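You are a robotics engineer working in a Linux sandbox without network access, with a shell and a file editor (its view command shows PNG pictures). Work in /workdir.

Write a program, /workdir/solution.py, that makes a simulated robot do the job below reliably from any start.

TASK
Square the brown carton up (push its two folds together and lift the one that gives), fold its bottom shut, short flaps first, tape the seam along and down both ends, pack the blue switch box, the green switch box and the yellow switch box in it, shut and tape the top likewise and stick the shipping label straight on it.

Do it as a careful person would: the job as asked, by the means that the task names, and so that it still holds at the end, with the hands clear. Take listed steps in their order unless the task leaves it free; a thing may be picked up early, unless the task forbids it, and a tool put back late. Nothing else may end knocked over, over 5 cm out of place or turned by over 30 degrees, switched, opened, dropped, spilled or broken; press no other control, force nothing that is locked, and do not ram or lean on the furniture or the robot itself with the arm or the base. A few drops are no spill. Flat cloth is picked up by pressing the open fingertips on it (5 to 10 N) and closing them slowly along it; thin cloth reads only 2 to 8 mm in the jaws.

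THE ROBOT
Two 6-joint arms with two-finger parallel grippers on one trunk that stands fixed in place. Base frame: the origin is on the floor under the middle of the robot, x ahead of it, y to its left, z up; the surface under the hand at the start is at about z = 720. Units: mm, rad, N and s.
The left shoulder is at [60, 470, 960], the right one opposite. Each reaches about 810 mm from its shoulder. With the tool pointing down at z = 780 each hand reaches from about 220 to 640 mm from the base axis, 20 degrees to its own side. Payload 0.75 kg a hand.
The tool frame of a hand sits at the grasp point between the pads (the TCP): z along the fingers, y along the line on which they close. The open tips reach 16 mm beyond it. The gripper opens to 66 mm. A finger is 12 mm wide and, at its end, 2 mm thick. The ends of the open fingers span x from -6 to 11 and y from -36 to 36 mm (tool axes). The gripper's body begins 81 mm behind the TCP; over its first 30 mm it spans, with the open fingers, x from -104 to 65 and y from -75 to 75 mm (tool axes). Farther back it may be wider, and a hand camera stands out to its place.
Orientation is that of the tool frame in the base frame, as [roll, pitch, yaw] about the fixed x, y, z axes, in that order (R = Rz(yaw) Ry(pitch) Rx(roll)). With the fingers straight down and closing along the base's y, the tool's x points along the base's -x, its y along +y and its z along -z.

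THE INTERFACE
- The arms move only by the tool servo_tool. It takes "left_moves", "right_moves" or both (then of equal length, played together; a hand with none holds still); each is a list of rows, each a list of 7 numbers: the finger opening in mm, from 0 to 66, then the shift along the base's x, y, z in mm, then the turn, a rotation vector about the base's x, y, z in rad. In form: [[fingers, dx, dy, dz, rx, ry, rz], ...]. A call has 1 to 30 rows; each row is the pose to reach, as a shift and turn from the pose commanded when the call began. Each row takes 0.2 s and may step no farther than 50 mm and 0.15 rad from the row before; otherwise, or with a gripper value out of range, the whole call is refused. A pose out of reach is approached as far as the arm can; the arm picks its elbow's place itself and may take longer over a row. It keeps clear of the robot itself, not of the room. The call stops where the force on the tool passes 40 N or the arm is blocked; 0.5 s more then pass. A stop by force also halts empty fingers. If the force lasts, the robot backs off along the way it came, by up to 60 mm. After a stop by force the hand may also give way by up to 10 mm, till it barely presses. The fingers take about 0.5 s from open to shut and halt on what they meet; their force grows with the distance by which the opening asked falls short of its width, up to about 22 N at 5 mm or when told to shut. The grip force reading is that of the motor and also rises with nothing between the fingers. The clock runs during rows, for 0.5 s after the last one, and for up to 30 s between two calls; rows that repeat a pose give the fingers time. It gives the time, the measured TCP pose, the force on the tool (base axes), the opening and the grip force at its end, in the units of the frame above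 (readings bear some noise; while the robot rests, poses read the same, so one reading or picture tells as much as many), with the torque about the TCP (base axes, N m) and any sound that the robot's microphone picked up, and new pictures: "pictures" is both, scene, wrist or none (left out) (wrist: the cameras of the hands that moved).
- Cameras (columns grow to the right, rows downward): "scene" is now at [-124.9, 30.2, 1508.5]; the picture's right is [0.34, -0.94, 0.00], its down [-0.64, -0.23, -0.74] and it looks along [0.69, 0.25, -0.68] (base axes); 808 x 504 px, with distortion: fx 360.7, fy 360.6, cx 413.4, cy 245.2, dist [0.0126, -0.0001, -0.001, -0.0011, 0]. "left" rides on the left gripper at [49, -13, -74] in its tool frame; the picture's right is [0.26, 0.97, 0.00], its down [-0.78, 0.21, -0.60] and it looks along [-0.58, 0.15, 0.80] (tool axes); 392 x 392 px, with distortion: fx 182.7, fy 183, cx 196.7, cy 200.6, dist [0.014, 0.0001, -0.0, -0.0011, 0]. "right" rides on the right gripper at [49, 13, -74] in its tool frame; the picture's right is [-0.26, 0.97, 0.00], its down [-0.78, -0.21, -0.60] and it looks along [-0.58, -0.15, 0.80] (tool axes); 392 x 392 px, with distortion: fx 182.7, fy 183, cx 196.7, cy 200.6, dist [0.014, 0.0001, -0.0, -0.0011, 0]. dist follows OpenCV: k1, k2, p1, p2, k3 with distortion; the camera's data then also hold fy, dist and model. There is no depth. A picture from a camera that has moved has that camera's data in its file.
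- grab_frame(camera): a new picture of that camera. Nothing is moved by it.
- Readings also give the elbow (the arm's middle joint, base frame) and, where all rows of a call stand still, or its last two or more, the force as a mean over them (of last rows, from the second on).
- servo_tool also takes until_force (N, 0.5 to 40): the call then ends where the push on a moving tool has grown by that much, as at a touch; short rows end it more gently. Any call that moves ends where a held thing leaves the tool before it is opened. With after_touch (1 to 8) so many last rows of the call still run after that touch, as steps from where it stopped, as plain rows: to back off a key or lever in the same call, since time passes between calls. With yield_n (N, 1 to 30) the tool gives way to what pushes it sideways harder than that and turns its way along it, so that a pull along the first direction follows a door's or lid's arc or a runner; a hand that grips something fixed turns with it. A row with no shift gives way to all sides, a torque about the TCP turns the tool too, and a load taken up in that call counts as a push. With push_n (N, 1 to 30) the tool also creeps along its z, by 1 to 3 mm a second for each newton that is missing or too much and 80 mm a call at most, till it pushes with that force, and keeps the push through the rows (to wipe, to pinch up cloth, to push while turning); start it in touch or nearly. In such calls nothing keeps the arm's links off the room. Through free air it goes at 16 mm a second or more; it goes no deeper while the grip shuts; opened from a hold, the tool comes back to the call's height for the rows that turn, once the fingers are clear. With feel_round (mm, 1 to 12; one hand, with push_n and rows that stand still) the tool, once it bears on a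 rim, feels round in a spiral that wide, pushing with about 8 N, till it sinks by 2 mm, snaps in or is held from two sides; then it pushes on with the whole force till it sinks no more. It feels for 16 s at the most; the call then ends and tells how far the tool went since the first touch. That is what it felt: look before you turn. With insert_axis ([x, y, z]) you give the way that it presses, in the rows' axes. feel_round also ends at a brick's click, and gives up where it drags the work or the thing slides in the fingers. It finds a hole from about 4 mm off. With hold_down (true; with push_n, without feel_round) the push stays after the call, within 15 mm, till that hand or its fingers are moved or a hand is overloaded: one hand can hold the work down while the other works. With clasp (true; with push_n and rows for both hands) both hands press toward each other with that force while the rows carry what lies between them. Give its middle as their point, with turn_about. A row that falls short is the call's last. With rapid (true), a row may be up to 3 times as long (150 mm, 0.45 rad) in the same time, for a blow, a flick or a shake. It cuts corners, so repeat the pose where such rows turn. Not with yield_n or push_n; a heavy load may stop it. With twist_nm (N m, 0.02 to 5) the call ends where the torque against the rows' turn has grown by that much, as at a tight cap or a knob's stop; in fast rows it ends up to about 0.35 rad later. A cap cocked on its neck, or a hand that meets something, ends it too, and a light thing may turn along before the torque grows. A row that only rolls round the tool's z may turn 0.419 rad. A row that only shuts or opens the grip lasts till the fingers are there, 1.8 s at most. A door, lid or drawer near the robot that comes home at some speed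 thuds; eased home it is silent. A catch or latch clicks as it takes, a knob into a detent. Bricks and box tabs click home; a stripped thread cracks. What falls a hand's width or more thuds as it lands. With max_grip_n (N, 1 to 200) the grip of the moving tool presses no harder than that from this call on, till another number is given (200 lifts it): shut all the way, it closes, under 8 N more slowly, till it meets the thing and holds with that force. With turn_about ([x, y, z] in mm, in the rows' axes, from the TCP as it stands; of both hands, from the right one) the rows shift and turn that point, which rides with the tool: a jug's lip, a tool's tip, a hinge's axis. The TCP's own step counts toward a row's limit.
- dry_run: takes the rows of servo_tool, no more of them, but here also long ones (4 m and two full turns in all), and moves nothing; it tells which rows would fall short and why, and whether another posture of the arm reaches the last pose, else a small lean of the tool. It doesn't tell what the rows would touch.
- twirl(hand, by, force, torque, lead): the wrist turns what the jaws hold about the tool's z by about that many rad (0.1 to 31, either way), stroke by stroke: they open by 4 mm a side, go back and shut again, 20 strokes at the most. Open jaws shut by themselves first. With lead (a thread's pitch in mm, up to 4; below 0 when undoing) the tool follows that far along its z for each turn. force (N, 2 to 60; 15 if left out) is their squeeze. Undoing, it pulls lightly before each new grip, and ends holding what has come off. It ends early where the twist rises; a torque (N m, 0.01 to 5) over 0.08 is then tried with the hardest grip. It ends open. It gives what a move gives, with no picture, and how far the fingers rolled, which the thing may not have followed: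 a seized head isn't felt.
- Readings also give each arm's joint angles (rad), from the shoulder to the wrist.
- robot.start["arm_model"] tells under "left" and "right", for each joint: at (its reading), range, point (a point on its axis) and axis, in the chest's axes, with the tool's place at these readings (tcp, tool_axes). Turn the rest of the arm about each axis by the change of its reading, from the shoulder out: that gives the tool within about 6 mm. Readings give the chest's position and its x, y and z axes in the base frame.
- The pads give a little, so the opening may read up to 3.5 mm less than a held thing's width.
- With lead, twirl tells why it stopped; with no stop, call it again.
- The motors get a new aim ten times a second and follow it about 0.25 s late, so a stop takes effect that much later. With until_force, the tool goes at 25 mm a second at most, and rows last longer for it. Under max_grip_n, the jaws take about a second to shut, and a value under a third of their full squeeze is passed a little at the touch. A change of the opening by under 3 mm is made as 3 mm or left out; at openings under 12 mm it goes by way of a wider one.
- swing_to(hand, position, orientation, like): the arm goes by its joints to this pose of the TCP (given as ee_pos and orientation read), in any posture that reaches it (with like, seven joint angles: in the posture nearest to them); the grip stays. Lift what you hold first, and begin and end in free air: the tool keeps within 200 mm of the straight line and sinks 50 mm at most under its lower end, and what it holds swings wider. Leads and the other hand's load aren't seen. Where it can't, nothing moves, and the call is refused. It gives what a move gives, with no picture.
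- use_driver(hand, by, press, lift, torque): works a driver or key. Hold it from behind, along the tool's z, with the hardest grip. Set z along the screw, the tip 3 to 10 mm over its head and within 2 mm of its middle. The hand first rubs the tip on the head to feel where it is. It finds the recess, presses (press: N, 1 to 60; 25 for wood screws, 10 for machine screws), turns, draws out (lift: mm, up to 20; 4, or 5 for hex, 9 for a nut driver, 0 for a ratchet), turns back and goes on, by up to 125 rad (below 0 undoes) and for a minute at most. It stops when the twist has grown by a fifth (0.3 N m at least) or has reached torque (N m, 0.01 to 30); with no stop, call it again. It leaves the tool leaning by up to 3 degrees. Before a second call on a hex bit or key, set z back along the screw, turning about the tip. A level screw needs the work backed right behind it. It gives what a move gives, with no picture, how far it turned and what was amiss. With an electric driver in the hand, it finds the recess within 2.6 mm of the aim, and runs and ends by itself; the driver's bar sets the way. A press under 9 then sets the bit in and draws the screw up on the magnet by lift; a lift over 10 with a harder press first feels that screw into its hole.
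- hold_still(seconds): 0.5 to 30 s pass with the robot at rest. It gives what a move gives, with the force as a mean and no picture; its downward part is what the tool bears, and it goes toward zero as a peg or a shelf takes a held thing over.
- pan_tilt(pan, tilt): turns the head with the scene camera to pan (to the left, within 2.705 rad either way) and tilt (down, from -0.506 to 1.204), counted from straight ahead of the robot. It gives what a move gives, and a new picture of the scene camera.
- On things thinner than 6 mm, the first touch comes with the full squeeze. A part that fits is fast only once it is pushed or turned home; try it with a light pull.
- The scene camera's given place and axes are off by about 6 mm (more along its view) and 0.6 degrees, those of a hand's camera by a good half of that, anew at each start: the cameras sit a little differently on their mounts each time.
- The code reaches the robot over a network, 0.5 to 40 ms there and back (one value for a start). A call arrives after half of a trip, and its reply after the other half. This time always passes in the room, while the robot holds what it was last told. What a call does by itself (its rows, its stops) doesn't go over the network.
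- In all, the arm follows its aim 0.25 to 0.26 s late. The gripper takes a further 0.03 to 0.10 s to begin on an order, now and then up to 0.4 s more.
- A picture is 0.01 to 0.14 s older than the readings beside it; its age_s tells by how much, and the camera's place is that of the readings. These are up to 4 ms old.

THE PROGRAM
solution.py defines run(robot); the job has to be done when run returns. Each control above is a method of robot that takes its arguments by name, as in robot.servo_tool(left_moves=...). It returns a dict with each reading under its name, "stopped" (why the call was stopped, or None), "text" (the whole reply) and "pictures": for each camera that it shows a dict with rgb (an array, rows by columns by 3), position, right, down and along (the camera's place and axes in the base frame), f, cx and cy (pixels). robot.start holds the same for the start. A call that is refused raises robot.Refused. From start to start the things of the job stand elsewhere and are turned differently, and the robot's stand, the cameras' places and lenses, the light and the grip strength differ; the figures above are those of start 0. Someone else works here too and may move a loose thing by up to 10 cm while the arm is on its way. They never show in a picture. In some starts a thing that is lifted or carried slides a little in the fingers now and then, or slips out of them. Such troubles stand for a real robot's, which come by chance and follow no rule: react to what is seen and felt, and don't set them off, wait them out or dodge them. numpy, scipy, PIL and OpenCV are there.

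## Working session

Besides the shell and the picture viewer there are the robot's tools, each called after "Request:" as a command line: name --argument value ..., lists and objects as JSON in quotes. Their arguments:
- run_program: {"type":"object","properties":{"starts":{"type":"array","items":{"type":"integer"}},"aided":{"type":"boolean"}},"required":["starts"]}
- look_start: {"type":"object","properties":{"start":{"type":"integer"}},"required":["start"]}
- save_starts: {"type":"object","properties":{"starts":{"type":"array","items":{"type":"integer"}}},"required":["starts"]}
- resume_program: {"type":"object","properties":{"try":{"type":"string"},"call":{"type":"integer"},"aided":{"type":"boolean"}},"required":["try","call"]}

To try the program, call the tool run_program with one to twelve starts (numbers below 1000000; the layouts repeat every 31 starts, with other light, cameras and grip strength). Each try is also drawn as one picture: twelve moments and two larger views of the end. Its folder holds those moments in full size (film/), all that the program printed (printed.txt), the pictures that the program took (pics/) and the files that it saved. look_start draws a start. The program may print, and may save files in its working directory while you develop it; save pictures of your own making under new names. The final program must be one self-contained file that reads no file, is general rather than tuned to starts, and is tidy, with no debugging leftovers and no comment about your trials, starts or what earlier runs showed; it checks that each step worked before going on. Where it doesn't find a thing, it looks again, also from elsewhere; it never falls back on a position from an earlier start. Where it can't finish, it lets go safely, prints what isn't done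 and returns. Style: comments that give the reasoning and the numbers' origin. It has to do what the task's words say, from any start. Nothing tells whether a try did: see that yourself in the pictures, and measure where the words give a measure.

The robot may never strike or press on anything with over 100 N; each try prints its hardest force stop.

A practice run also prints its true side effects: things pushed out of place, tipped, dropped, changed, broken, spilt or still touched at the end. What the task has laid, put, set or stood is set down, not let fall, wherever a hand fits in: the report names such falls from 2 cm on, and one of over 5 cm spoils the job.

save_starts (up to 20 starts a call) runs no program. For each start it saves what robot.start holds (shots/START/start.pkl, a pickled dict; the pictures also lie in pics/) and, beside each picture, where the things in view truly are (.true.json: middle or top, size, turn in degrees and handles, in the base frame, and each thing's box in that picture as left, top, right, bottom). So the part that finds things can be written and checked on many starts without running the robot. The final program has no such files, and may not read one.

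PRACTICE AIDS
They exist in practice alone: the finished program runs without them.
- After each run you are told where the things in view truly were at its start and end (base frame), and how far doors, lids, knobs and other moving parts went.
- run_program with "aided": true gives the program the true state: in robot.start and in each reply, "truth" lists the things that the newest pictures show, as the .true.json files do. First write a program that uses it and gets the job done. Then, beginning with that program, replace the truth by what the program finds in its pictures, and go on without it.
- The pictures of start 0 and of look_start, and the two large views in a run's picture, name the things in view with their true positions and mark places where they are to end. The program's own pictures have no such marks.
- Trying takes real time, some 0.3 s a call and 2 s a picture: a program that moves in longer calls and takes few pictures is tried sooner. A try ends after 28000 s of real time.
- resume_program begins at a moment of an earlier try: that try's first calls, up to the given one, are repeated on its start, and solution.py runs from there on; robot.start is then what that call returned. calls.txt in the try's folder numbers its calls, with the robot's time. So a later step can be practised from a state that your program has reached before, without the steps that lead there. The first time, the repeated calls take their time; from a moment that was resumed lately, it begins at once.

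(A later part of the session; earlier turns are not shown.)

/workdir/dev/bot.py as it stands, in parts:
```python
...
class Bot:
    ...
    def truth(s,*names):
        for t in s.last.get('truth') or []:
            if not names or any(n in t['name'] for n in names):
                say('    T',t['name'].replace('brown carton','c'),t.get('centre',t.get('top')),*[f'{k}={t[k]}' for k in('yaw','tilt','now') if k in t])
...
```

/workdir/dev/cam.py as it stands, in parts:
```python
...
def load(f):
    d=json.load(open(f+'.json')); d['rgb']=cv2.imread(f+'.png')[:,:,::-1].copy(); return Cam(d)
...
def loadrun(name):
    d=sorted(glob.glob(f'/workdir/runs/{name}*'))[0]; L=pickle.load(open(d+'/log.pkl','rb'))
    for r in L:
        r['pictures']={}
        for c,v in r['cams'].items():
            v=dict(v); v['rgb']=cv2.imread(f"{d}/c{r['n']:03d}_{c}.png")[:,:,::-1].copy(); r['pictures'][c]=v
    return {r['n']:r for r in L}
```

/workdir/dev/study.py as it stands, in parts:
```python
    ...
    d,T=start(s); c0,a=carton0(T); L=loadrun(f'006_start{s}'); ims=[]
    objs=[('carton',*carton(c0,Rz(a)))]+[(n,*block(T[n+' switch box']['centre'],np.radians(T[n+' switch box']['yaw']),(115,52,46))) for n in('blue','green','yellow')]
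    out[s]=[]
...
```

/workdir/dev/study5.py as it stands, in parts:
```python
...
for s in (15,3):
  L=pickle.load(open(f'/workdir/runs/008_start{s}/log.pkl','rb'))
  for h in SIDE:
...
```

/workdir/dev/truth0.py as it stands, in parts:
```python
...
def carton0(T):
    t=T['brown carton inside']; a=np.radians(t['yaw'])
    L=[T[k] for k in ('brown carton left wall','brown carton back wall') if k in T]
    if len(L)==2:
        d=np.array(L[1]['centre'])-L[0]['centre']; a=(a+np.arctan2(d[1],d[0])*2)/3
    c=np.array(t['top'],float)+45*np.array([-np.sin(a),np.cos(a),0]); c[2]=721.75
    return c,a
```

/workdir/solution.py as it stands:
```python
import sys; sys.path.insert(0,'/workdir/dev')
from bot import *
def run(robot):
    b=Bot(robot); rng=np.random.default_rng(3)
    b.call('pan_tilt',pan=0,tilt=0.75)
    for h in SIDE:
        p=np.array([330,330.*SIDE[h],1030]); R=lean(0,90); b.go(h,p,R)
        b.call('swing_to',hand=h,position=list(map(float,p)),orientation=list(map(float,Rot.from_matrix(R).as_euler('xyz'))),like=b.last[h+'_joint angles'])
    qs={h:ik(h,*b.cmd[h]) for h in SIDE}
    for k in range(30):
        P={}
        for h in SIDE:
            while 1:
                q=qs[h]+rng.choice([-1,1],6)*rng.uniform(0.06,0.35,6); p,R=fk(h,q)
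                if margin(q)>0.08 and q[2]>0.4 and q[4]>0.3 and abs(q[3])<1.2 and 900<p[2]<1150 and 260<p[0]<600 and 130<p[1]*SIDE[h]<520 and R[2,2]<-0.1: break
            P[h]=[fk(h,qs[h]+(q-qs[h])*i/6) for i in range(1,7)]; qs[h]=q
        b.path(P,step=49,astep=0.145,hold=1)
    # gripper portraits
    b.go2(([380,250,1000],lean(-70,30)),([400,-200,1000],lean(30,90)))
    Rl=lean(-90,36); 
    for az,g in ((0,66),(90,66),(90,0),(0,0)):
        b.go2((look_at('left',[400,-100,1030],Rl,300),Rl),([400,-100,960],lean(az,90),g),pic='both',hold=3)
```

View /workdir/v/a.png

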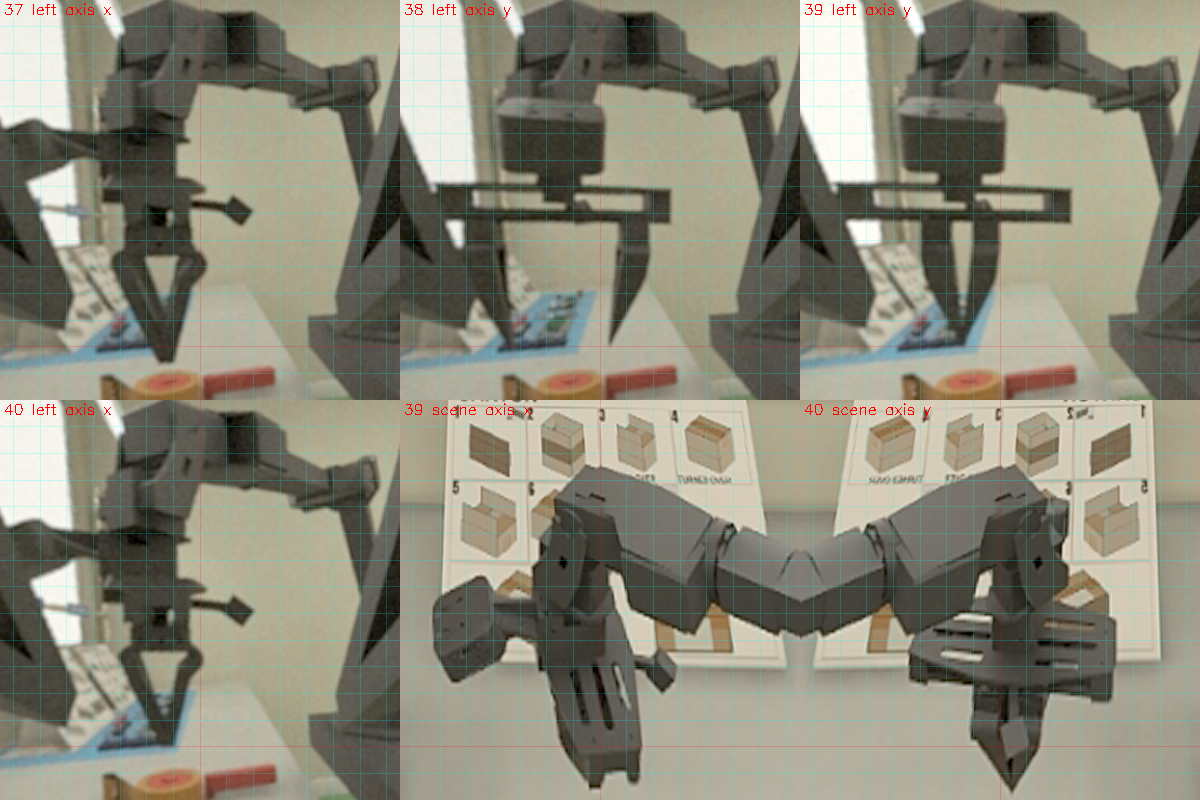

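```bash
mkdir -p /workdir/src && cd /workdir/src && cat > a_geom.py <<'E'
import cv2
import numpy as np
from scipy.spatial.transform import Rotation

cv2.setNumThreads(1)

# ----------------------------------------------------------------------------------------------
# Geometry.  Millimetres, radians and newtons in the base frame; a pose is (point, rotation).
# ----------------------------------------------------------------------------------------------
X, Y, Z = np.eye(3)
DEG = np.pi / 180
BENCH = 720.0                      # height of the bench top


def vec(*values):
    return np.array(values, float)


def norm(v):
    return float(np.linalg.norm(v))


def unit(v):
    return np.asarray(v, float) / norm(v)


def wrap(angle, period=2 * np.pi):
    return (angle + period / 2) % period - period / 2


def rot_x(a):
    c, s = np.cos(a), np.sin(a)
    return np.array([[1, 0, 0], [0, c, -s], [0, s, c]])


def rot_y(a):
    c, s = np.cos(a), np.sin(a)
    return np.array([[c, 0, s], [0, 1, 0], [-s, 0, c]])


def rot_z(a):
    c, s = np.cos(a), np.sin(a)
    return np.array([[c, -s, 0], [s, c, 0], [0, 0, 1]])


def from_rotvec(v):
    return cv2.Rodrigues(np.asarray(v, float))[0]


def to_rotvec(R):
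    return Rotation.from_matrix(R).as_rotvec()


def from_rpy(rpy):
    return rot_z(rpy[2]) @ rot_y(rpy[1]) @ rot_x(rpy[0])


def heading(v):
    return float(np.arctan2(v[1], v[0]))


def level(angle):
    """The level unit vector with this heading."""
    return vec(np.cos(angle), np.sin(angle), 0)


def compose(a, b):
    return a[0] + a[1] @ b[0], a[1] @ b[1]


def invert(a):
    return -a[1].T @ a[0], a[1].T


# ----------------------------------------------------------------------------------------------
# The arms.  Link lengths and joint ranges are those of robot.start["arm_model"].
# ----------------------------------------------------------------------------------------------
SIDE = {"left": 1, "right": -1}
UPPER_ARM, FOREARM, HAND = vec(59.55, 0, 300), 300.0, 199.7
JOINT_LOW = vec(-3.054, -1.815, 0.035, -3.054, -1.833, -3.054)
JOINT_HIGH = vec(3.054, 1.222, 3.107, 3.054, 2.199, 3.054)
TOOL_IN_LINK = np.array([[0, 0, 1.0], [0, 1, 0], [-1, 0, 0]])
TIP = vec(2.5, 0, 16)              # middle of the shut fingers' ends, tool frame


def aim(azimuth, dip, roll=0.0):
    """Tool rotation, from degrees: the fingers point to azimuth and dip below the level; without
    roll they close level and the hand's camera hangs underneath."""
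    return rot_z(azimuth * DEG) @ rot_y(dip * DEG) @ rot_x(roll * DEG) @ TOOL_IN_LINK


def shoulder(side):
    return vec(60, 470 * SIDE[side], 960)


def chain(side, q):
    """TCP, tool rotation, and a point on and the direction of each joint's axis."""
    s, base = -SIDE[side], shoulder(side)
    waist = rot_z(s * q[0])
    upper = waist @ rot_y(q[1])
    fore = upper @ rot_y(q[2] - np.pi / 2)
    rolled = fore @ rot_x(s * q[3])
    hand = rolled @ rot_y(q[4])
    elbow = base + upper @ UPPER_ARM
    wrist = elbow + fore[:, 0] * FOREARM
    points = np.array([base, base, elbow, wrist, wrist, wrist])
    axes = np.array([s * Z, waist[:, 1], waist[:, 1], s * fore[:, 0], rolled[:, 1], s * hand[:, 0]])
    return wrist + hand[:, 0] * HAND, hand @ rot_x(s * q[5]) @ TOOL_IN_LINK, points, axes


def forward(side, q):
    return chain(side, q)[:2]


def inverse(side, p, R, near=None):
    """Elbow-up joint angles for a pose, in the wrist posture nearest to `near`; None out of reach."""
    s, upper = -SIDE[side], norm(UPPER_ARM)
    w = p - R[:, 2] * HAND - shoulder(side)
    d = norm(w)
    if not 30 < d < upper + FOREARM - 0.01:
        return None
    kink = np.arctan2(UPPER_ARM[0], UPPER_ARM[2])
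    lift = np.arctan2(np.hypot(w[0], w[1]), w[2]) - kink \
        - np.arccos((upper ** 2 + d ** 2 - FOREARM ** 2) / (2 * upper * d))
    bend = np.pi + kink - np.arccos((upper ** 2 + FOREARM ** 2 - d ** 2) / (2 * upper * FOREARM))
    M = (rot_z(heading(w)) @ rot_y(lift + bend - np.pi / 2)).T @ R @ TOOL_IN_LINK.T
    twist, roll = s * np.arctan2(M[1, 0], -M[2, 0]), s * np.arctan2(M[0, 1], M[0, 2])
    pitch = np.arccos(np.clip(M[0, 0], -1, 1))
    q = vec(s * heading(w), lift, bend, twist, pitch, roll)
    if near is None:
        return q
    flipped = vec(*q[:3], wrap(twist + np.pi), -pitch, wrap(roll + np.pi))
    return min(q, flipped, key=lambda c: np.abs(c - near).sum())


def joint_room(q):
    """How far the joints are from their nearest end; below 0 if the pose cannot be taken."""
    return -1.0 if q is None else float(np.minimum(q - JOINT_LOW, JOINT_HIGH - q).min())
E
cat > b_arm.py <<'E'
# The joints are springs with dry friction.  Both were measured from commanded against read
# angles in free air; the link masses (kg) are those that explain the sag.
GIVE = vec(2.0, 2.2, 2.1, 4.0, 4.0, 4.0) * 1e-3        # rad for each N m
STICK = vec(1.5, 3.5, 7.0, 3.5, 3.5, 3.0) * 1e-3       # rad by which a moving joint trails
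STICK_PER_NM = vec(0, 1.3, 0, 0, 0, 0) * 1e-3
OPEN = 66.0


class Failed(Exception):
    """A step did not work and cannot be put right."""


class Arm:
    """One arm, in true coordinates: the readings' errors are constant joint offsets, which the
    survey finds, and sag and friction are added to each command beforehand."""

    def __init__(self, rig, side):
        self.rig, self.side = rig, side
        self.offset = np.zeros(6)          # true joint angles less those read
        self.mount = np.zeros(6)           # true camera place less the given one, tool frame
        self.goal = self.read()            # true joint angles last aimed at
        self.sent = forward(side, self.goal)   # the pose that the controller holds
        self.sense = np.zeros(6)           # which way each joint last moved, -1 to 1
        self.trim = np.zeros(6)            # correction found by settle()
        self.opening = OPEN
        self.load = None                   # (kg, centre in the tool frame) of a held thing

    def read(self):
        return np.delete(np.array(self.rig.reading[self.side + "_joint angles"], float), 2)

    @property
    def pose(self):
        return forward(self.side, self.read() + self.offset)

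    @property
    def target(self):
        return forward(self.side, self.goal)

    @property
    def tip(self):
        p, R = self.pose
        return p + R @ TIP

    @property
    def force(self):
        return np.array(self.rig.reading[self.side + "_ft_force"], float)

    @property
    def width(self):
        return float(self.rig.reading[self.side + "_grip_width"])

    def command(self, q, sense, push):
        """The pose to ask for so that the joints come to q and the tool pushes with `push`."""
        p, R, points, axes = chain(self.side, q)
        weights = [(0.8, 0.3 * points[1] + 0.7 * points[2], 2), (0.75, 0.4 * points[2] + 0.6 * points[3], 3),
                   (1.0, points[3] + R @ vec(-10, 0, 90), 6)]
        if self.load:
            weights.append((self.load[0], p + R @ self.load[1], 6))
        torque = (np.cross(p - points, -push) * axes).sum(1) / 1000
        for kg, centre, joints in weights:
            torque[:joints] += (np.cross(centre - points, -9.81 * kg * Z) * axes).sum(1)[:joints] / 1000
        lead = (STICK + STICK_PER_NM * np.abs(torque)) * sense - GIVE * torque + self.trim
        return forward(self.side, np.clip(q - self.offset + lead, JOINT_LOW + 0.003, JOINT_HIGH - 0.003))

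    def solve(self, p, R, near=None):
        q = inverse(self.side, np.asarray(p, float), R, self.goal if near is None else near)
        if q is None or joint_room(q - self.offset) < 0:
            raise Failed(f"the {self.side} hand cannot reach {np.round(p)}")
        return q


class Rig:
    """The robot: both arms, played together, and the cameras."""

    def __init__(self, robot):
        self.robot, self.reading = robot, robot.start
        self.left, self.right = Arm(self, "left"), Arm(self, "right")
        self.arms = (self.left, self.right)
        self.head = np.zeros(6)            # true place of the scene camera less the given one

    def call(self, name, **arguments):
        reply = getattr(self.robot, name)(**arguments)
        if "left_joint angles" in reply:
            self.reading = reply
        return reply

    def play(self, rows, push=None, rest=0, **options):
        """Play rows of (joint angles, opening), as many for each arm.  False if the robot stopped."""
        plans = {}
        for arm, steps in rows.items():
            force = np.zeros(3) if push is None else np.asarray(push.get(arm, np.zeros(3)), float)
            q_before, sense, plans[arm] = arm.goal, arm.sense, []
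            for q, opening in list(steps) + [steps[-1]] * rest:
                sense = np.clip(sense + (q - q_before) / 0.002, -1, 1)
                plans[arm].append((q, opening, sense, arm.command(q, sense, force)))
                q_before = q
        plans = self._within_step_limits(plans)
        count = len(next(iter(plans.values())))
        for first in range(0, count, 30):
            moves = {arm.side + "_moves": [
                [float(opening), *map(float, p - arm.sent[0]), *map(float, to_rotvec(R @ arm.sent[1].T))]
                for _, opening, _, (p, R) in plan[first:first + 30]] for arm, plan in plans.items()}
            stopped = self.call("servo_tool", **moves, **options)["stopped"]
            for arm, plan in plans.items():
                arm.goal, arm.opening, arm.sense, arm.sent = plan[first:first + 30][-1]
                if stopped:
                    arm.goal, arm.sent = arm.read() + arm.offset, forward(arm.side, arm.read())
                    arm.sense, arm.trim = np.zeros(6), np.zeros(6)
            if stopped:
                return False
        return True

    @staticmethod
    def _within_step_limits(plans):
        """Split any row that the added corrections made longer than servo_tool allows."""
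        result = {arm: [] for arm in plans}
        before = {arm: arm.sent for arm in plans}
        for row in zip(*plans.values()):
            steps = {arm: (entry[3][0] - before[arm][0], to_rotvec(entry[3][1] @ before[arm][1].T))
                     for arm, entry in zip(plans, row)}
            parts = 1 + int(max(max(norm(d) / 48, norm(v) / 0.14) for d, v in steps.values()))
            for arm, entry in zip(plans, row):
                (p, R), (d, v) = before[arm], steps[arm]
                result[arm] += [(*entry[:3], (p + d * k / parts, from_rotvec(v * k / parts) @ R))
                                for k in range(1, parts + 1)]
                before[arm] = entry[3]
        return result

    def move(self, paths, speed=150.0, **options):
        """Straight lines through poses, or (point, rotation, opening), as many for each arm."""
        rows = {arm: [] for arm in paths}
        now = {arm: (*arm.target, arm.opening, arm.goal) for arm in paths}
        for stage in zip(*paths.values()):
            legs = {arm: (np.asarray(to[0], float) - now[arm][0], to_rotvec(to[1] @ now[arm][1].T))
                    for arm, to in zip(paths, stage)}
            # A row lasts 0.2 s; a turn counts as the way of a point 250 mm from its axis.
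            count = max(1, *(int(np.ceil(max(norm(d), 250 * norm(v)) / (0.2 * speed) - 0.01))
                             for d, v in legs.values()))
            for arm, to in zip(paths, stage):
                (p, R, opening, q), (d, v) = now[arm], legs[arm]
                opening = to[2] if len(to) > 2 else opening
                for k in range(1, count + 1):
                    q = arm.solve(p + d * k / count, from_rotvec(v * k / count) @ R, q)
                    rows[arm].append((q, opening))
                now[arm] = (p + d, to[1], opening, q)
        return self.play(rows, **options)

    def swing(self, goals, **options):
        """Go by the joints to these angles: the way for large changes of posture."""
        count = 1
        for arm, q in goals.items():
            arm.trim = np.zeros(6)
            way = [forward(arm.side, arm.goal + (q - arm.goal) * k / 8) for k in range(9)]
            count = max(count, *(int(np.ceil(8 * max(norm(b[0] - a[0]) / 42, norm(to_rotvec(b[1] @ a[1].T)) / 0.13)))
                                 for a, b in zip(way, way[1:])), int(np.abs(q - arm.goal).max() / 0.15))
        return self.play({arm: [(arm.goal + (q - arm.goal) * k / count, arm.opening) for k in range(1, count + 1)]
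                          for arm, q in goals.items()}, **options)

    def settle(self, *arms, within=1.5):
        """In free air, work off what is left of the arms' error."""
        for _ in range(3):
            off = [arm for arm in arms if norm(arm.pose[0] - arm.target[0]) > within]
            if not off:
                return
            for arm in off:
                error = arm.goal - arm.read() - arm.offset
                wrong = np.abs(error) > 0.0012
                short = wrong & (error * arm.sense >= 0)
                arm.trim = np.clip(arm.trim + np.where(short, error, 0.5 * error * wrong), -0.02, 0.02)
                arm.sense = np.where(wrong, np.sign(error), arm.sense)
            self.play({arm: [(arm.goal, arm.opening)] for arm in off})

    def grip(self, arm, opening, **options):
        return self.play({arm: [(arm.goal, opening)]}, **options)

    def resync(self, arm):
        """servo_tool's rows count from a pose that it does not tell; swing_to sets that pose."""
        p, R = arm.command(arm.goal, arm.sense, np.zeros(3))
        self.call("swing_to", hand=arm.side, position=[float(v) for v in p],
                  orientation=[float(v) for v in Rotation.from_matrix(R).as_euler("xyz")],
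                  like=[float(v) for v in np.insert(arm.goal - arm.offset, 2, 0)])
        arm.sent = (p, R)

    def look(self, name="scene"):
        """A new picture, with its camera where it truly is."""
        picture = self.call("grab_frame", camera=name)["pictures"][name]
        return Camera(picture, self, name)
E
cat > c_vision.py <<'E'
# ----------------------------------------------------------------------------------------------
# Seeing.  Things are sets of blocks of known size; their outlines are fitted to colour edges.
# ----------------------------------------------------------------------------------------------
# Colour as (log R/G, log G/B), which shading hardly changes, and its spread over lights and cameras.
HUES = {"carton": ((0.22, 0.37), 0.13), "blue": ((-0.62, -0.68), 0.38), "green": ((-0.95, 0.62), 0.42),
        "yellow": ((0.22, 1.3), 0.5), "red": ((1.0, 0.12), 0.38), "roll": ((0.42, 0.72), 0.2)}


class Camera:
    """A picture and where it was taken from."""

    def __init__(self, picture, rig, name):
        self.name, self.rgb, self.maps = name, picture["rgb"], {}
        self.focal, self.centre = vec(picture["f"], picture["fy"]), vec(picture["cx"], picture["cy"])
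        self.lens = np.array(picture["dist"], float)
        u, _, v = np.linalg.svd(np.column_stack([picture["right"], picture["down"], picture["along"]]))
        self.given = (np.array(picture["position"], float), u @ v)
        if name == "scene":
            self.place(rig.head)
        else:
            arm = getattr(rig, name)
            self.joints = arm.read()
            self.in_tool = compose(invert(forward(name, self.joints)), self.given)
            self.place(arm.mount, arm.offset)

    def place(self, error, offset=None):
        """Put the camera where these errors of its mount and of the arm's joints have it."""
        p, R = self.given if offset is None else self.in_tool
        self.p, self.R = p + error[:3], from_rotvec(error[3:]) @ R
        if offset is not None:
            self.p, self.R = compose(forward(self.name, self.joints + offset), (self.p, self.R))
        return self

    def _distort(self, xy):
        x, y, (k1, k2, p1, p2, k3) = xy[..., 0], xy[..., 1], self.lens
        r2 = np.minimum(x * x + y * y, 9)
        gain = 1 + r2 * (k1 + r2 * (k2 + r2 * k3))
        return np.stack([x * gain + 2 * p1 * x * y + p2 * (r2 + 2 * x * x),
                         y * gain + 2 * p2 * x * y + p1 * (r2 + 2 * y * y)], -1)

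    def project(self, points):
        local = (np.asarray(points, float) - self.p) @ self.R
        return self._distort(local[..., :2] / np.maximum(local[..., 2:], 1e-3)) * self.focal + self.centre

    def rays(self, pixels):
        wanted = (np.asarray(pixels, float) - self.centre) / self.focal
        xy = wanted
        for _ in range(4):
            xy = xy + wanted - self._distort(xy)
        return np.concatenate([xy, np.ones_like(xy[..., :1])], -1) @ self.R.T

    def shows(self, pixels, rim=3):
        size = vec(*self.rgb.shape[1::-1])
        return ((pixels >= rim) & (pixels <= size - 1 - rim)).all(-1)

    def map(self, name):
        """Brightness ("light"), or how like a named colour each pixel is, from 0 to 1."""
        if name not in self.maps:
            if name == "light":
                result = self.rgb.max(2)
            elif name == "hue":
                logs = np.log(cv2.GaussianBlur(self.rgb.astype(np.float32), (0, 0), 0.6) + 8)
                result = logs[..., :2] - logs[..., 1:]
            else:
                hue, spread = HUES[name]
                away = self.map("hue") - np.float32(hue)
                if name == "yellow":           # only too little blue sets it apart from brown
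                    away = np.dstack([2.5 * away[..., 0], np.minimum(away[..., 1], 0)])
                result = np.clip(1.2 - np.linalg.norm(away, axis=-1) / (2 * spread), 0, 1)
            self.maps[name] = result.astype(np.float32)
        return self.maps[name]

    def sample(self, name, pixels):
        pixels = np.clip(pixels, -10, 2000).astype(np.float32)
        flat = pixels.ndim == 2
        values = cv2.remap(self.map(name), pixels[None] if flat else pixels, None, cv2.INTER_LINEAR)
        return values[0] if flat else values

    def at(self, name, points):
        return self.sample(name, self.project(points))


class Shape:
    """Blocks of one colour: centres, and axes as columns that are half a side long."""

    def __init__(self, colour, centres, axes):
        self.colour, self.centres, self.axes = colour, np.array(centres, float), np.array(axes, float)

    def posed(self, pose):
        return Shape(self.colour, pose[0] + self.centres @ pose[1].T, pose[1] @ self.axes)

    def points(self, block, local):
        return self.centres[block] + np.einsum("nij,nj->ni", self.axes[block], local)

    def depth(self, origin, rays):
        """How far along each ray the shape is met; infinite where it is missed."""
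        back = np.linalg.inv(self.axes)
        start = np.einsum("nij,nj->ni", back, origin - self.centres)
        way = np.einsum("nij,mj->mni", back, rays)
        way = np.where(np.abs(way) < 1e-12, 1e-12, way)
        a, b = (-1 - start) / way, (1 - start) / way
        enter, leave = np.minimum(a, b).max(-1), np.maximum(a, b).min(-1)
        return np.where((enter < leave) & (enter > 0), enter, np.inf).min(1)

    def outline(self, camera, spacing=8.0):
        """Points of the outline in the picture: their block, place in it, pixel and outward normal."""
        blocks, places, tangents = [], [], []
        eyes = np.linalg.solve(self.axes, (camera.p - self.centres)[..., None])[..., 0]
        for n, eye in enumerate(eyes):
            for k, i, j in ((0, 1, 2), (1, 2, 0), (2, 0, 1)):
                half = norm(self.axes[n][:, k])
                count = int(2 * half / spacing)
                for si, sj in ((1, 1), (1, -1), (-1, 1), (-1, -1)):
                    if count and (si * eye[i] > 1) != (sj * eye[j] > 1):
                        local = np.empty((count, 3))
                        local[:, k], local[:, i], local[:, j] = (np.arange(count) + 0.5) / count * 2 - 1, si, sj
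                        blocks += [n] * count
                        places.append(local)
                        tangents.append(np.tile(self.axes[n][:, k] / half, (count, 1)))
        blocks, places = np.array(blocks), np.vstack(places)
        points = self.points(blocks, places)
        pixels = camera.project(points)
        normals = (camera.project(points + np.vstack(tangents)) - pixels)[:, ::-1] * (1, -1)
        inward = camera.project(points + 0.01 * (self.centres[blocks] - points)) - pixels
        normals *= (-np.sign((inward * normals).sum(1)) / (np.linalg.norm(normals, axis=1) + 1e-9))[:, None]
        keep = ((points - camera.p) @ camera.R[:, 2] > 20) & camera.shows(pixels)
        for out in (0.15, 2.5):            # an edge with more of the shape just beyond it shows no contrast
            keep[keep] = np.isinf(self.depth(camera.p, camera.rays(pixels[keep] + out * normals[keep])))
        return blocks[keep], places[keep], pixels[keep], normals[keep]


def block(colour, size, centre=(0, 0, 0)):
    return Shape(colour, [centre], [np.diag(size) / 2])


def find_edges(camera, colour, pixels, normals, reach):
    """Along each normal, where the colour ends.  Ends against black are the arms in the way."""
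    steps = np.arange(-reach - 3, reach + 3.01, 0.5)
    line = pixels[:, None] + normals[:, None] * steps[None, :, None]
    light, shown = camera.sample("light", line), camera.shows(line, 0)
    kernel = np.float32([[0.4, 0.6, 0.8, 1, 1, 1, 0, -1, -1, -1, -0.8, -0.6, -0.4]]) / 4.8
    drop = cv2.filter2D(camera.sample(colour, line), -1, kernel)[:, 6:-6]
    drop = drop * shown[:, 12:] * shown[:, :-12]
    if colour != "dark":
        drop = drop * (light[:, 12:] > np.maximum(0.5 * light[:, :-12], 45))
    steps = steps[6:-6]
    best = np.argmax(drop * (1 - 0.4 * (steps / reach) ** 2), 1)
    inner, row = np.clip(best, 1, len(steps) - 2), np.arange(len(best))
    a, b, c = drop[row, inner - 1], drop[row, inner], drop[row, inner + 1]
    fine = np.clip(0.5 * (a - c) / np.minimum(a - 2 * b + c, -1e-6), -1, 1)
    return steps[inner] + 0.5 * fine, (b > 0.25) & (best == inner) & (a > 0) & (c > 0)


class Fit:
    """Adjusts numbers till the outlines of scene(numbers), a list of (camera, shape), lie on the
    pictures' edges.  `spread` is how far each number may well be from `prior`."""

    def __init__(self, scene, start, spread, reaches=(16, 10, 6, 4, 3), prior=None, spacing=8.0):
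        x, spread = np.array(start, float), np.array(spread, float)
        prior = x.copy() if prior is None else np.array(prior, float)
        for reach in reaches:
            matches, self.expected = [], 0
            for camera, shape in scene(x):
                blocks, places, pixels, normals = shape.outline(camera, spacing)
                if len(pixels):
                    self.expected += len(pixels)
                    away, found = find_edges(camera, shape.colour, pixels, normals, reach)
                    pixels = pixels + normals * away[:, None]
                    blocks, places, pixels, normals = blocks[found], places[found], pixels[found], normals[found]
                matches.append((blocks, places, pixels, normals))

            def misses(numbers):
                return np.concatenate([((camera.project(shape.points(b, local)) - pixels) * normals).sum(1)
                                       for (camera, shape), (b, local, pixels, normals) in zip(scene(numbers), matches)])

            miss = misses(x)
            slope = np.stack([(misses(x + step * 1e-3) - miss) * 1e3 for step in np.diag(spread)], 1)
            scale, change = max(reach / 5, 0.6), np.zeros(len(x))
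            for round_ in range(8):        # false matches fade out by their weights
                weight = (1 + ((miss + slope @ change) / (scale * (3 if round_ < 2 else 1.5))) ** 2) ** -2 / (2 * scale) ** 2
                normal = slope.T @ (slope * weight[:, None]) + np.eye(len(x))
                change = -np.linalg.solve(normal, slope.T @ (weight * miss) + (x - prior) / spread)
            x = x + change * spread
        self.x, self.matches = x, matches
        self.doubt = np.sqrt(np.diag(np.linalg.inv(normal))) * spread
        self.misses = miss + slope @ change
        self.hits = int((np.abs(self.misses) < 1.2).sum())
        self.share = self.hits / max(self.expected, 1)
        scene(x)
E
cat > d_things.py <<'E'
# ----------------------------------------------------------------------------------------------
# The things of the job, with the sizes measured on them.
# ----------------------------------------------------------------------------------------------
# Carton frame: origin in the middle of the front wall (the long wall that lies on the bench at
# first), x along it toward the right wall, y toward the top, z toward the back wall.
LENGTH, WIDTH, HEIGHT, FLAP, CARD = 220.0, 160.0, 102.0, 80.0, 3.5
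FLAT = 2 * DEG                     # corner angle of the folded carton; squared it is 90 degrees
FRONT, LEFT, BACK, RIGHT = range(4)
BOX = vec(115, 52, 46)
BOXES = ("blue", "green", "yellow")


def carton_walls(corner):
    """Middle, direction, inward normal, half length and half height of each wall.  The short
    flaps are creased 4 mm lower than the long ones, which close over them."""
    along, inward = vec(np.cos(corner), 0, np.sin(corner)), vec(np.sin(corner), 0, -np.cos(corner))
    layer = (Z - inward) * CARD / 2 * np.cos(corner)
    return [(np.zeros(3), X, Z, LENGTH / 2, HEIGHT / 2),
            (-LENGTH / 2 * X + WIDTH / 2 * along + layer, along, inward, WIDTH / 2, HEIGHT / 2 - 4),
            (WIDTH * along + layer, X, -Z, LENGTH / 2, HEIGHT / 2),
            (LENGTH / 2 * X + WIDTH / 2 * along, along, -inward, WIDTH / 2, HEIGHT / 2 - 4)]


def carton_shape(corner, flaps=np.zeros(8)):
    """Flap angles count inward from in line with the wall: the bottom's four, then the top's."""
    walls = carton_walls(corner)
    centres = [middle for middle, *_ in walls]
    axes = [np.column_stack([along * half, Y * high, inward * CARD / 2]) for _, along, inward, half, high in walls]
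    for n, angle in enumerate(flaps):
        (middle, along, inward, half, high), end = walls[n % 4], Y * (1 if n > 3 else -1)
        out, face = end * np.cos(angle) + inward * np.sin(angle), inward * np.cos(angle) - end * np.sin(angle)
        centres.append(middle + end * high + out * FLAP / 2)
        axes.append(np.column_stack([along * (half - 3), out * FLAP / 2, face * CARD / 2]))
    return Shape("carton", centres, axes)


def on_bench(place, height=0.0):
    """The pose of (x, y, heading) at this height over the bench."""
    return vec(place[0], place[1], BENCH + height), rot_z(place[2])


def flat_shape(place):
    return FLAT_SHAPE.posed(on_bench(place, CARD / 2))


def box_shape(colour, place, lift=0.0):
    return block(colour, BOX).posed(on_bench(place, BOX[2] / 2 + lift))


FLAT_SHAPE = carton_shape(FLAT)
E
cat > e_find.py <<'E'
# ----------------------------------------------------------------------------------------------
# Finding things anywhere on the bench: templates are slid over a view from straight above.
# ----------------------------------------------------------------------------------------------
AREA = ((120.0, 820.0), (-860.0, 560.0))       # x and y of all the bench that a hand can reach


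def from_above(camera, name, height, cell):
    xs, ys = (np.arange(*span, cell) for span in AREA)
    return camera.at(name, np.stack([*np.meshgrid(xs, ys, indexing="ij"), np.full((len(xs), len(ys)), height)], -1))


def search(layers, template, radius, cell, angles):
    """Best (x, y, heading) and score.  template(u, v) gives a weight for each layer."""
    half = int(radius / cell)
    dx, dy = np.meshgrid(*[np.arange(-half, half + 1) * cell] * 2, indexing="ij")
    best = (-np.inf, None)
    for angle in angles:
        c, s = np.cos(angle), np.sin(angle)
        total = sum(cv2.filter2D(layer, -1, weights.astype(np.float32), borderType=cv2.BORDER_CONSTANT)
                    for layer, weights in zip(layers, template(c * dx + s * dy, c * dy - s * dx)))
        i, j = np.unravel_index(np.argmax(total), total.shape)
        if total[i, j] > best[0]:
            best = (float(total[i, j]), vec(AREA[0][0] + i * cell, AREA[1][0] + j * cell, angle))
    return best[1], best[0]


def rectangle(u, v, length, width):
    return ((np.abs(u) < length / 2) & (np.abs(v) < width / 2)).astype(float)


def mean_of(mask):
    return mask / max(mask.sum(), 1)


def find_flat_carton(camera):
    """(x, y, heading) of the folded carton, or None."""
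    cell, length, width = 5.0, LENGTH + WIDTH, HEIGHT + 2 * FLAP
    brown = from_above(camera, "carton", BENCH + 10, cell)
    # Black is the robot in front of the bench, and speaks neither for nor against.
    vote = (2 * np.clip(1.3 * brown, 0, 1) - 1) * (from_above(camera, "light", BENCH + 10, cell) > 85)

    def template(u, v):
        inside = rectangle(u, v, length, width)
        return [(2 * inside - rectangle(u, v, length + 40, width + 40)) / inside.sum()]

    middle, score = search([vote.astype(np.float32)], template, 265, cell, np.arange(0, 180, 3) * DEG)
    if score < 0.5:
        return None
    fits = []
    for angle in (middle[2], middle[2] - np.pi):
        start = vec(*(middle[:2] - WIDTH / 2 * level(angle)[:2]), angle)
        place = Fit(lambda x: [(camera, flat_shape(x))], start, (10, 10, 0.05), (8, 5, 3)).x
        # The dark slots between the flaps lie off the middle, and tell one end from the other.
        p, R = on_bench(place, 12)
        ys = np.r_[-125:-55:4, 55:125:4]
        light = camera.at("light", p + np.array([[(x, y, 0) for y in ys] for x in np.arange(34.0, 67)]) @ R.T).mean(1)
        fits.append((light.min() / np.median(light), place))
    return min(fits, key=lambda f: f[0])[1]


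def find_box(camera, colour):
    """(x, y, heading) of a switch box on the bench, or None: a coloured top with a pale label."""
    cell, top = 3.0, BENCH + BOX[2]
    coloured = from_above(camera, colour, top, cell)
    light = from_above(camera, "light", top, cell)
    pale = (np.linalg.norm(from_above(camera, "hue", top, cell) - 0.05, axis=-1) < 0.3) & (light > 90)

    def template(u, v):
        face, label = rectangle(u, v, BOX[0], BOX[1]), rectangle(u, v, 80, 40)
        ends = face * (np.abs(u) > 42)
        round_ = rectangle(u, v, BOX[0] + 40, BOX[1] + 40) - rectangle(u, v, BOX[0] + 8, BOX[1] + 8)
        return [mean_of(ends) + 0.4 * mean_of(face - label - ends > 0) - 0.6 * mean_of(label) - 0.8 * mean_of(round_),
                0.3 * mean_of(label) - 0.3 * mean_of(ends)]

    place, score = search([coloured, pale.astype(np.float32)], template, 95, cell, np.arange(0, 180, 6) * DEG)
    if score < 0.45:
        return None
    return Fit(lambda x: [(camera, box_shape(colour, x))], place, (6, 6, 0.08), (4, 3, 3), spacing=5).x
E
cat > /workdir/build.py <<'E'
#!/usr/bin/env python3
"""build.py [script.py [resume_try call]] : library + dev harness + script -> solution.py ; 'final' -> library only"""
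import sys,glob
lib='\n\n'.join(open(f).read().rstrip('\n')+'\n' for f in sorted(glob.glob('/workdir/src/*.py')))
open('/workdir/dev/lib.py','w').write(lib)
if len(sys.argv)>1:
    if sys.argv[1]=='final': out=lib
    else:
        res=repr((sys.argv[2],int(sys.argv[3]))) if len(sys.argv)>3 else 'None'
        out=lib+'\n\nRESUME='+res+'\n'+open('/workdir/dev/harness.py').read()+'\n\n'+open(sys.argv[1]).read()
    compile(out,'solution.py','exec'); open('/workdir/solution.py','w').write(out)
E
chmod +x /workdir/build.py; cat > /workdir/dev/harness.py <<'E'
import pickle as _pk, glob as _glob, os as _os, time as _time, traceback as _tb
np.set_printoptions(suppress=True,precision=1,linewidth=220)
def say(*a):
    with open('log.txt','a') as f: print(*a,file=f)
class DevRig(Rig):
    def __init__(s,robot):
        super().__init__(robot); s.n=0; s.mem={}; s.truth={}; s.pend=None; s.t0=_time.time()
        s.note(robot.start)
        if RESUME:
            f=sorted(_glob.glob(f'/workdir/runs/{RESUME[0]}*/state_{RESUME[1]:03d}.pkl'))[0]
            arms,s.head,s.mem=_pk.load(open(f,'rb')); s.n=RESUME[1]
            for a,d in zip(s.arms,arms): a.__dict__.update(d)
    def note(s,r):
        for t in r.get('truth') or []: s.truth[t['name'].replace('brown carton','c').replace(' switch box','')]=dict(t,n=s.n)
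    def state(s): return ([{k:v for k,v in a.__dict__.items() if k!='rig'} for a in s.arms],s.head,s.mem)
    def save(s): _pk.dump(s.state(),open(f'state_{s.n:03d}.pkl','wb'))
    def call(s,name,**kw):
        s.save(); r=super().call(name,**kw); s.n+=1; s.note(r); s.reply=r
        rec={k:v for k,v in r.items() if k not in('pictures',)}; rec.update(n=s.n,what=name,reading={k:v for k,v in s.reading.items() if k not in('pictures','text','truth','arm_model')})
        rec['cams']={c:{k:v for k,v in p.items() if k!='rgb'} for c,p in (r.get('pictures') or {}).items()}
        for c,p in (r.get('pictures') or {}).items(): cv2.imwrite(f'c{s.n:03d}_{c}.png',p['rgb'][:,:,::-1])
        with open('log.pkl','ab') as f: _pk.dump(rec,f)
        for l in r['text'].split('\n'):
            if 'sound' in l or 'heard' in l or 'short' in l or 'left the' in l: say('   !',l[:200])
        return r
    def play(s,rows,*a,**kw):
        ok=super().play(rows,*a,**kw)
        for arm in rows:
            p,R=arm.pose; t,T=arm.target
            say(f"#{s.n} t{s.reading['time_s']} {arm.side[0]} tip{arm.tip} e{p-t} a{to_rotvec(R@T.T)/DEG} F{arm.force} w{arm.width}",(s.reply['stopped'] or '')[:90])
        s.save(); return ok
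    def T(s,*names,fresh=True):
        o=[]
        for k,t in sorted(s.truth.items()):
            if (not names or any(k==n or (n[-1]=='*' and n[:-1] in k) for n in names)) and (not fresh or t['n']==s.n):
                if 'now' in t: o.append(f"{''.join(w[:2] for w in k.split()[1:3])}={t['now']:.0f}")
                else: o.append(f"{k}{[int(v) for v in t.get('centre',t.get('top'))]} yaw{t['yaw']:.0f} tilt{t.get('tilt')}")
        say(f'   T#{s.n}',' '.join(o))
    def snap(s,*cams):
        out=[s.look(c) for c in cams or ('scene',)]; return out[0]
def overlay(name,camera,shapes,fit=None,sc=2):
    im=cv2.resize(np.ascontiguousarray(camera.rgb[:,:,::-1]),None,fx=sc,fy=sc,interpolation=cv2.INTER_CUBIC)
    for sh in shapes:
        for u in sh.outline(camera,3)[2]: cv2.circle(im,tuple(int(v) for v in np.round((u+.5)*sc-.5)),0,(255,0,255),-1)
    if name: cv2.imwrite(name,im)
    return im
def run(robot):
    rig=DevRig(robot)
    try: main(rig)
    except Exception:
        say(_tb.format_exc()); print(_tb.format_exc()[-500:])
    rig.save(); say('real time',round(_time.time()-rig.t0),'cpu',round(_time.process_time()))
E
cat > /workdir/dev/off.py <<'E'
"""offline helpers"""
from lib import *
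import pickle,glob,json,types
RESUME=None
exec(open('/workdir/dev/harness.py').read())
say=print
def rundir(name): return sorted(glob.glob(f'/workdir/runs/{name}*'))[0]
def loadlog(name):
    d=rundir(name); L={}
    with open(d+'/log.pkl','rb') as f:
        while 1:
            try: r=pickle.load(f); L[r['n']]=r
            except EOFError: return L
def offrig(name,n,staten=None):
    d=rundir(name); r=loadlog(name)[n]; rig=Rig(types.SimpleNamespace(start=r['reading']))
    arms,rig.head,rig.mem=pickle.load(open(f'{d}/state_{staten or n:03d}.pkl','rb'))
    for a,s in zip(rig.arms,arms): a.__dict__.update(s)
    rig.cams={c:Camera(dict(v,rgb=cv2.imread(f'{d}/c{n:03d}_{c}.png')[:,:,::-1].copy()),rig,c) for c,v in r['cams'].items()}
    rig.rec=r; rig.truth={t['name'].replace('brown carton','c').replace(' switch box',''):t for t in r.get('truth') or []}
    return rig
def offcam(name,n,staten=None): return next(iter(offrig(name,n,staten).cams.values()))
E
cd /workdir; ./build.py; cd dev; cat > t_find.py <<'E'
from off import *; from truth0 import *
import time
for s in range(31):
    d,T=start(s); rig=Rig(types.SimpleNamespace(start=d)); cam=Camera(d['pictures']['scene'],rig,'scene'); c0,a=carton0(T); t=time.time()
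    p=find_flat_carton(cam); o=[None if p is None else vec(*(p[:2]-c0[:2]),wrap(p[2]-a)/DEG)]
    for n in BOXES:
        p=find_box(cam,n); b=T[n+' switch box']; o.append(None if p is None else vec(*(p[:2]-b['centre'][:2]),wrap(p[2]-b['yaw']*DEG,np.pi)/DEG))
    print(s,*o,round(time.time()-t,1))
E
python3 t_find.py
```

```text
0 [ 5.8 -2.8 -0.5] [ 7.3 -2.9 -0.3] [ 8.4 -0.1 -1. ] [ 9.1 -0.4  0.4] 2.9
1 [ -4.6 -10.2  -0. ] [ -0.3 -10.8  -1.3] [-0.8 -9.6  1.1] [-1.6 -9.7  0.9] 2.2
2 [ 6.2 -7.9 -0.2] [ 8.1 -7.1 -1.8] [ 8.3 -5.5 -0. ] [ 7.9 -6.4  1. ] 2.3
3 [ 2.   0.6 -0.1] [ 4.8  0.7 -0.8] [5.8 2.5 0.1] [ 7.1  2.  -1. ] 2.0
4 [-11.2   3.    0.6] [-8.4  4.3 -0.4] [-9.1  3.   2.4] [-9.9  1.4 -1. ] 2.7
5 [-10.1   1.3   0.3] [-13.5   0.5   0.5] [-8.8 -1.1  2. ] [-10.   -1.    0.6] 2.8
6 [10.   3.8 -0. ] [10.1  3.5 -1.4] [10.   4.6  0.8] [10.5  6.6  0.8] 2.8
7 [ 3.5 -6.3  0. ] [ 2.3 -6.4  1.4] [ 1.6 -5.1 -0.1] [ 0.7 -4.4  1.5] 1.9
8 [ 5.  -0.1 -0.1] [ 5.6  0.2 -0.2] [6.4 3.4 0.1] [6.1 4.3 0.7] 1.8
9 [6.2 1.1 0.4] [ 5.8 -0.3 -0. ] [5.7 2.4 0.6] [4.4 2.8 0.7] 1.8
10 [ 0.9 10.2  0.2] [ 1.7 11.5  1.9] [ 0.2 11.5  1.7] [-1.4 12.1  1.8] 1.8
11 [  6.9 -10.6   0.2] [ 7.1 -8.5 -0.7] [ 6.5 -5.9  1.1] [ 5.9 -6.   0.4] 2.1
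12 [ 4.7  9.2 -0.3] [ 7.1 10.3 -0.9] [ 8.1 13.5  0.5] [ 8.  15.3  0.1] 2.2
13 [10.8 -4.5  0. ] [14.  -4.1  0.4] [11.6 -0.6  1.1] [13.1  0.9  0.7] 2.1
14 [ 5.4  5.3 -0.1] [4.6 7.2 1.1] [5.8 8.5 0.5] [ 5.7  9.2 -0.2] 2.1
15 [-6.9  4.6 -0.7] [-8.8  2.1  0.4] [-3.2  1.3  1.1] [-3.4  0.3 -0. ] 2.4
16 [-5.7 11.3  0.5] [-2.3 11.9 -0.3] [ 1.3 10.4  1.7] [-0.7 11.5 -0.1] 1.9
17 [ 2.8 -4.2  0.3] [ 3.1 -4.4 -0. ] [ 1.7 -2.4  1.4] [ 2.  -5.3  0. ] 2.3
18 [ 8.7 10.   0.3] [7.5 9.5 1.4] [10.4 11.3  2. ] [ 6.4 10.   1.3] 2.2
19 [-5.3  1.5 -0.4] [-0.6 -1.2 -0.5] [-0.6  0.4 -0.3] [-0.3 -0.3 -0.8] 1.9
20 [-0.3  1.8  0.3] [1.  1.3 2.5] [-2.  -1.8  1. ] [ 0.9 -0.7  2.3] 1.9
21 [  3.2 -10.   -0.3] [  7.1 -10.5  -0.9] [ 3.7 -9.3  2.9] [ 7.4 -8.7  0.1] 2.5
22 [  4.5 -14.2  -0.6] [ 5.  -8.8  0.2] [ 6.6 -6.   0.7] [ 5.5 -3.8  1.7] 1.8
23 [16.   3.4  0.1] [16.1  3.5  0.5] [17.1  5.7 -0.6] [16.2  5.6  0.6] 2.1
24 [7.1 9.4 0.2] [6.7 9.3 0. ] [ 7.2 11.3  0.1] [ 6.5 11.1  0. ] 2.0
25 [-8.6 -3.2 -0.5] [-5.7 -2.1 -0.8] [-5.3 -2.1  0.3] [-5.8 -2.4 -0.6] 1.8
26 [-0.6 -1.6  0.1] [ 0.3  1.2 -0.3] [-0.9  0.5  0.5] [2.6 1.2 0.8] 1.9
27 [-17.1  -1.   -0.2] [-14.3  -1.8  -1.1] [-15.6  -2.8   0.9] [-14.9  -1.8   1. ] 1.6
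28 [-10.   -5.9   0.9] [-6.2 -8.6 -0.9] [ -9.4 -13.6  -0.5] [ -9.9 -10.6   0.2] 1.6
29 [-3.9  9.2  0.8] [-1.6  8.2  0.8] [-2.7  8.   2.4] [-4.9  6.3  1.8] 1.9
30 [21.4  8.4  0.4] [23.   9.9 -0.7] [23.8 12.6 -0.3] [25.2 14.2 -2. ] 2.0
```

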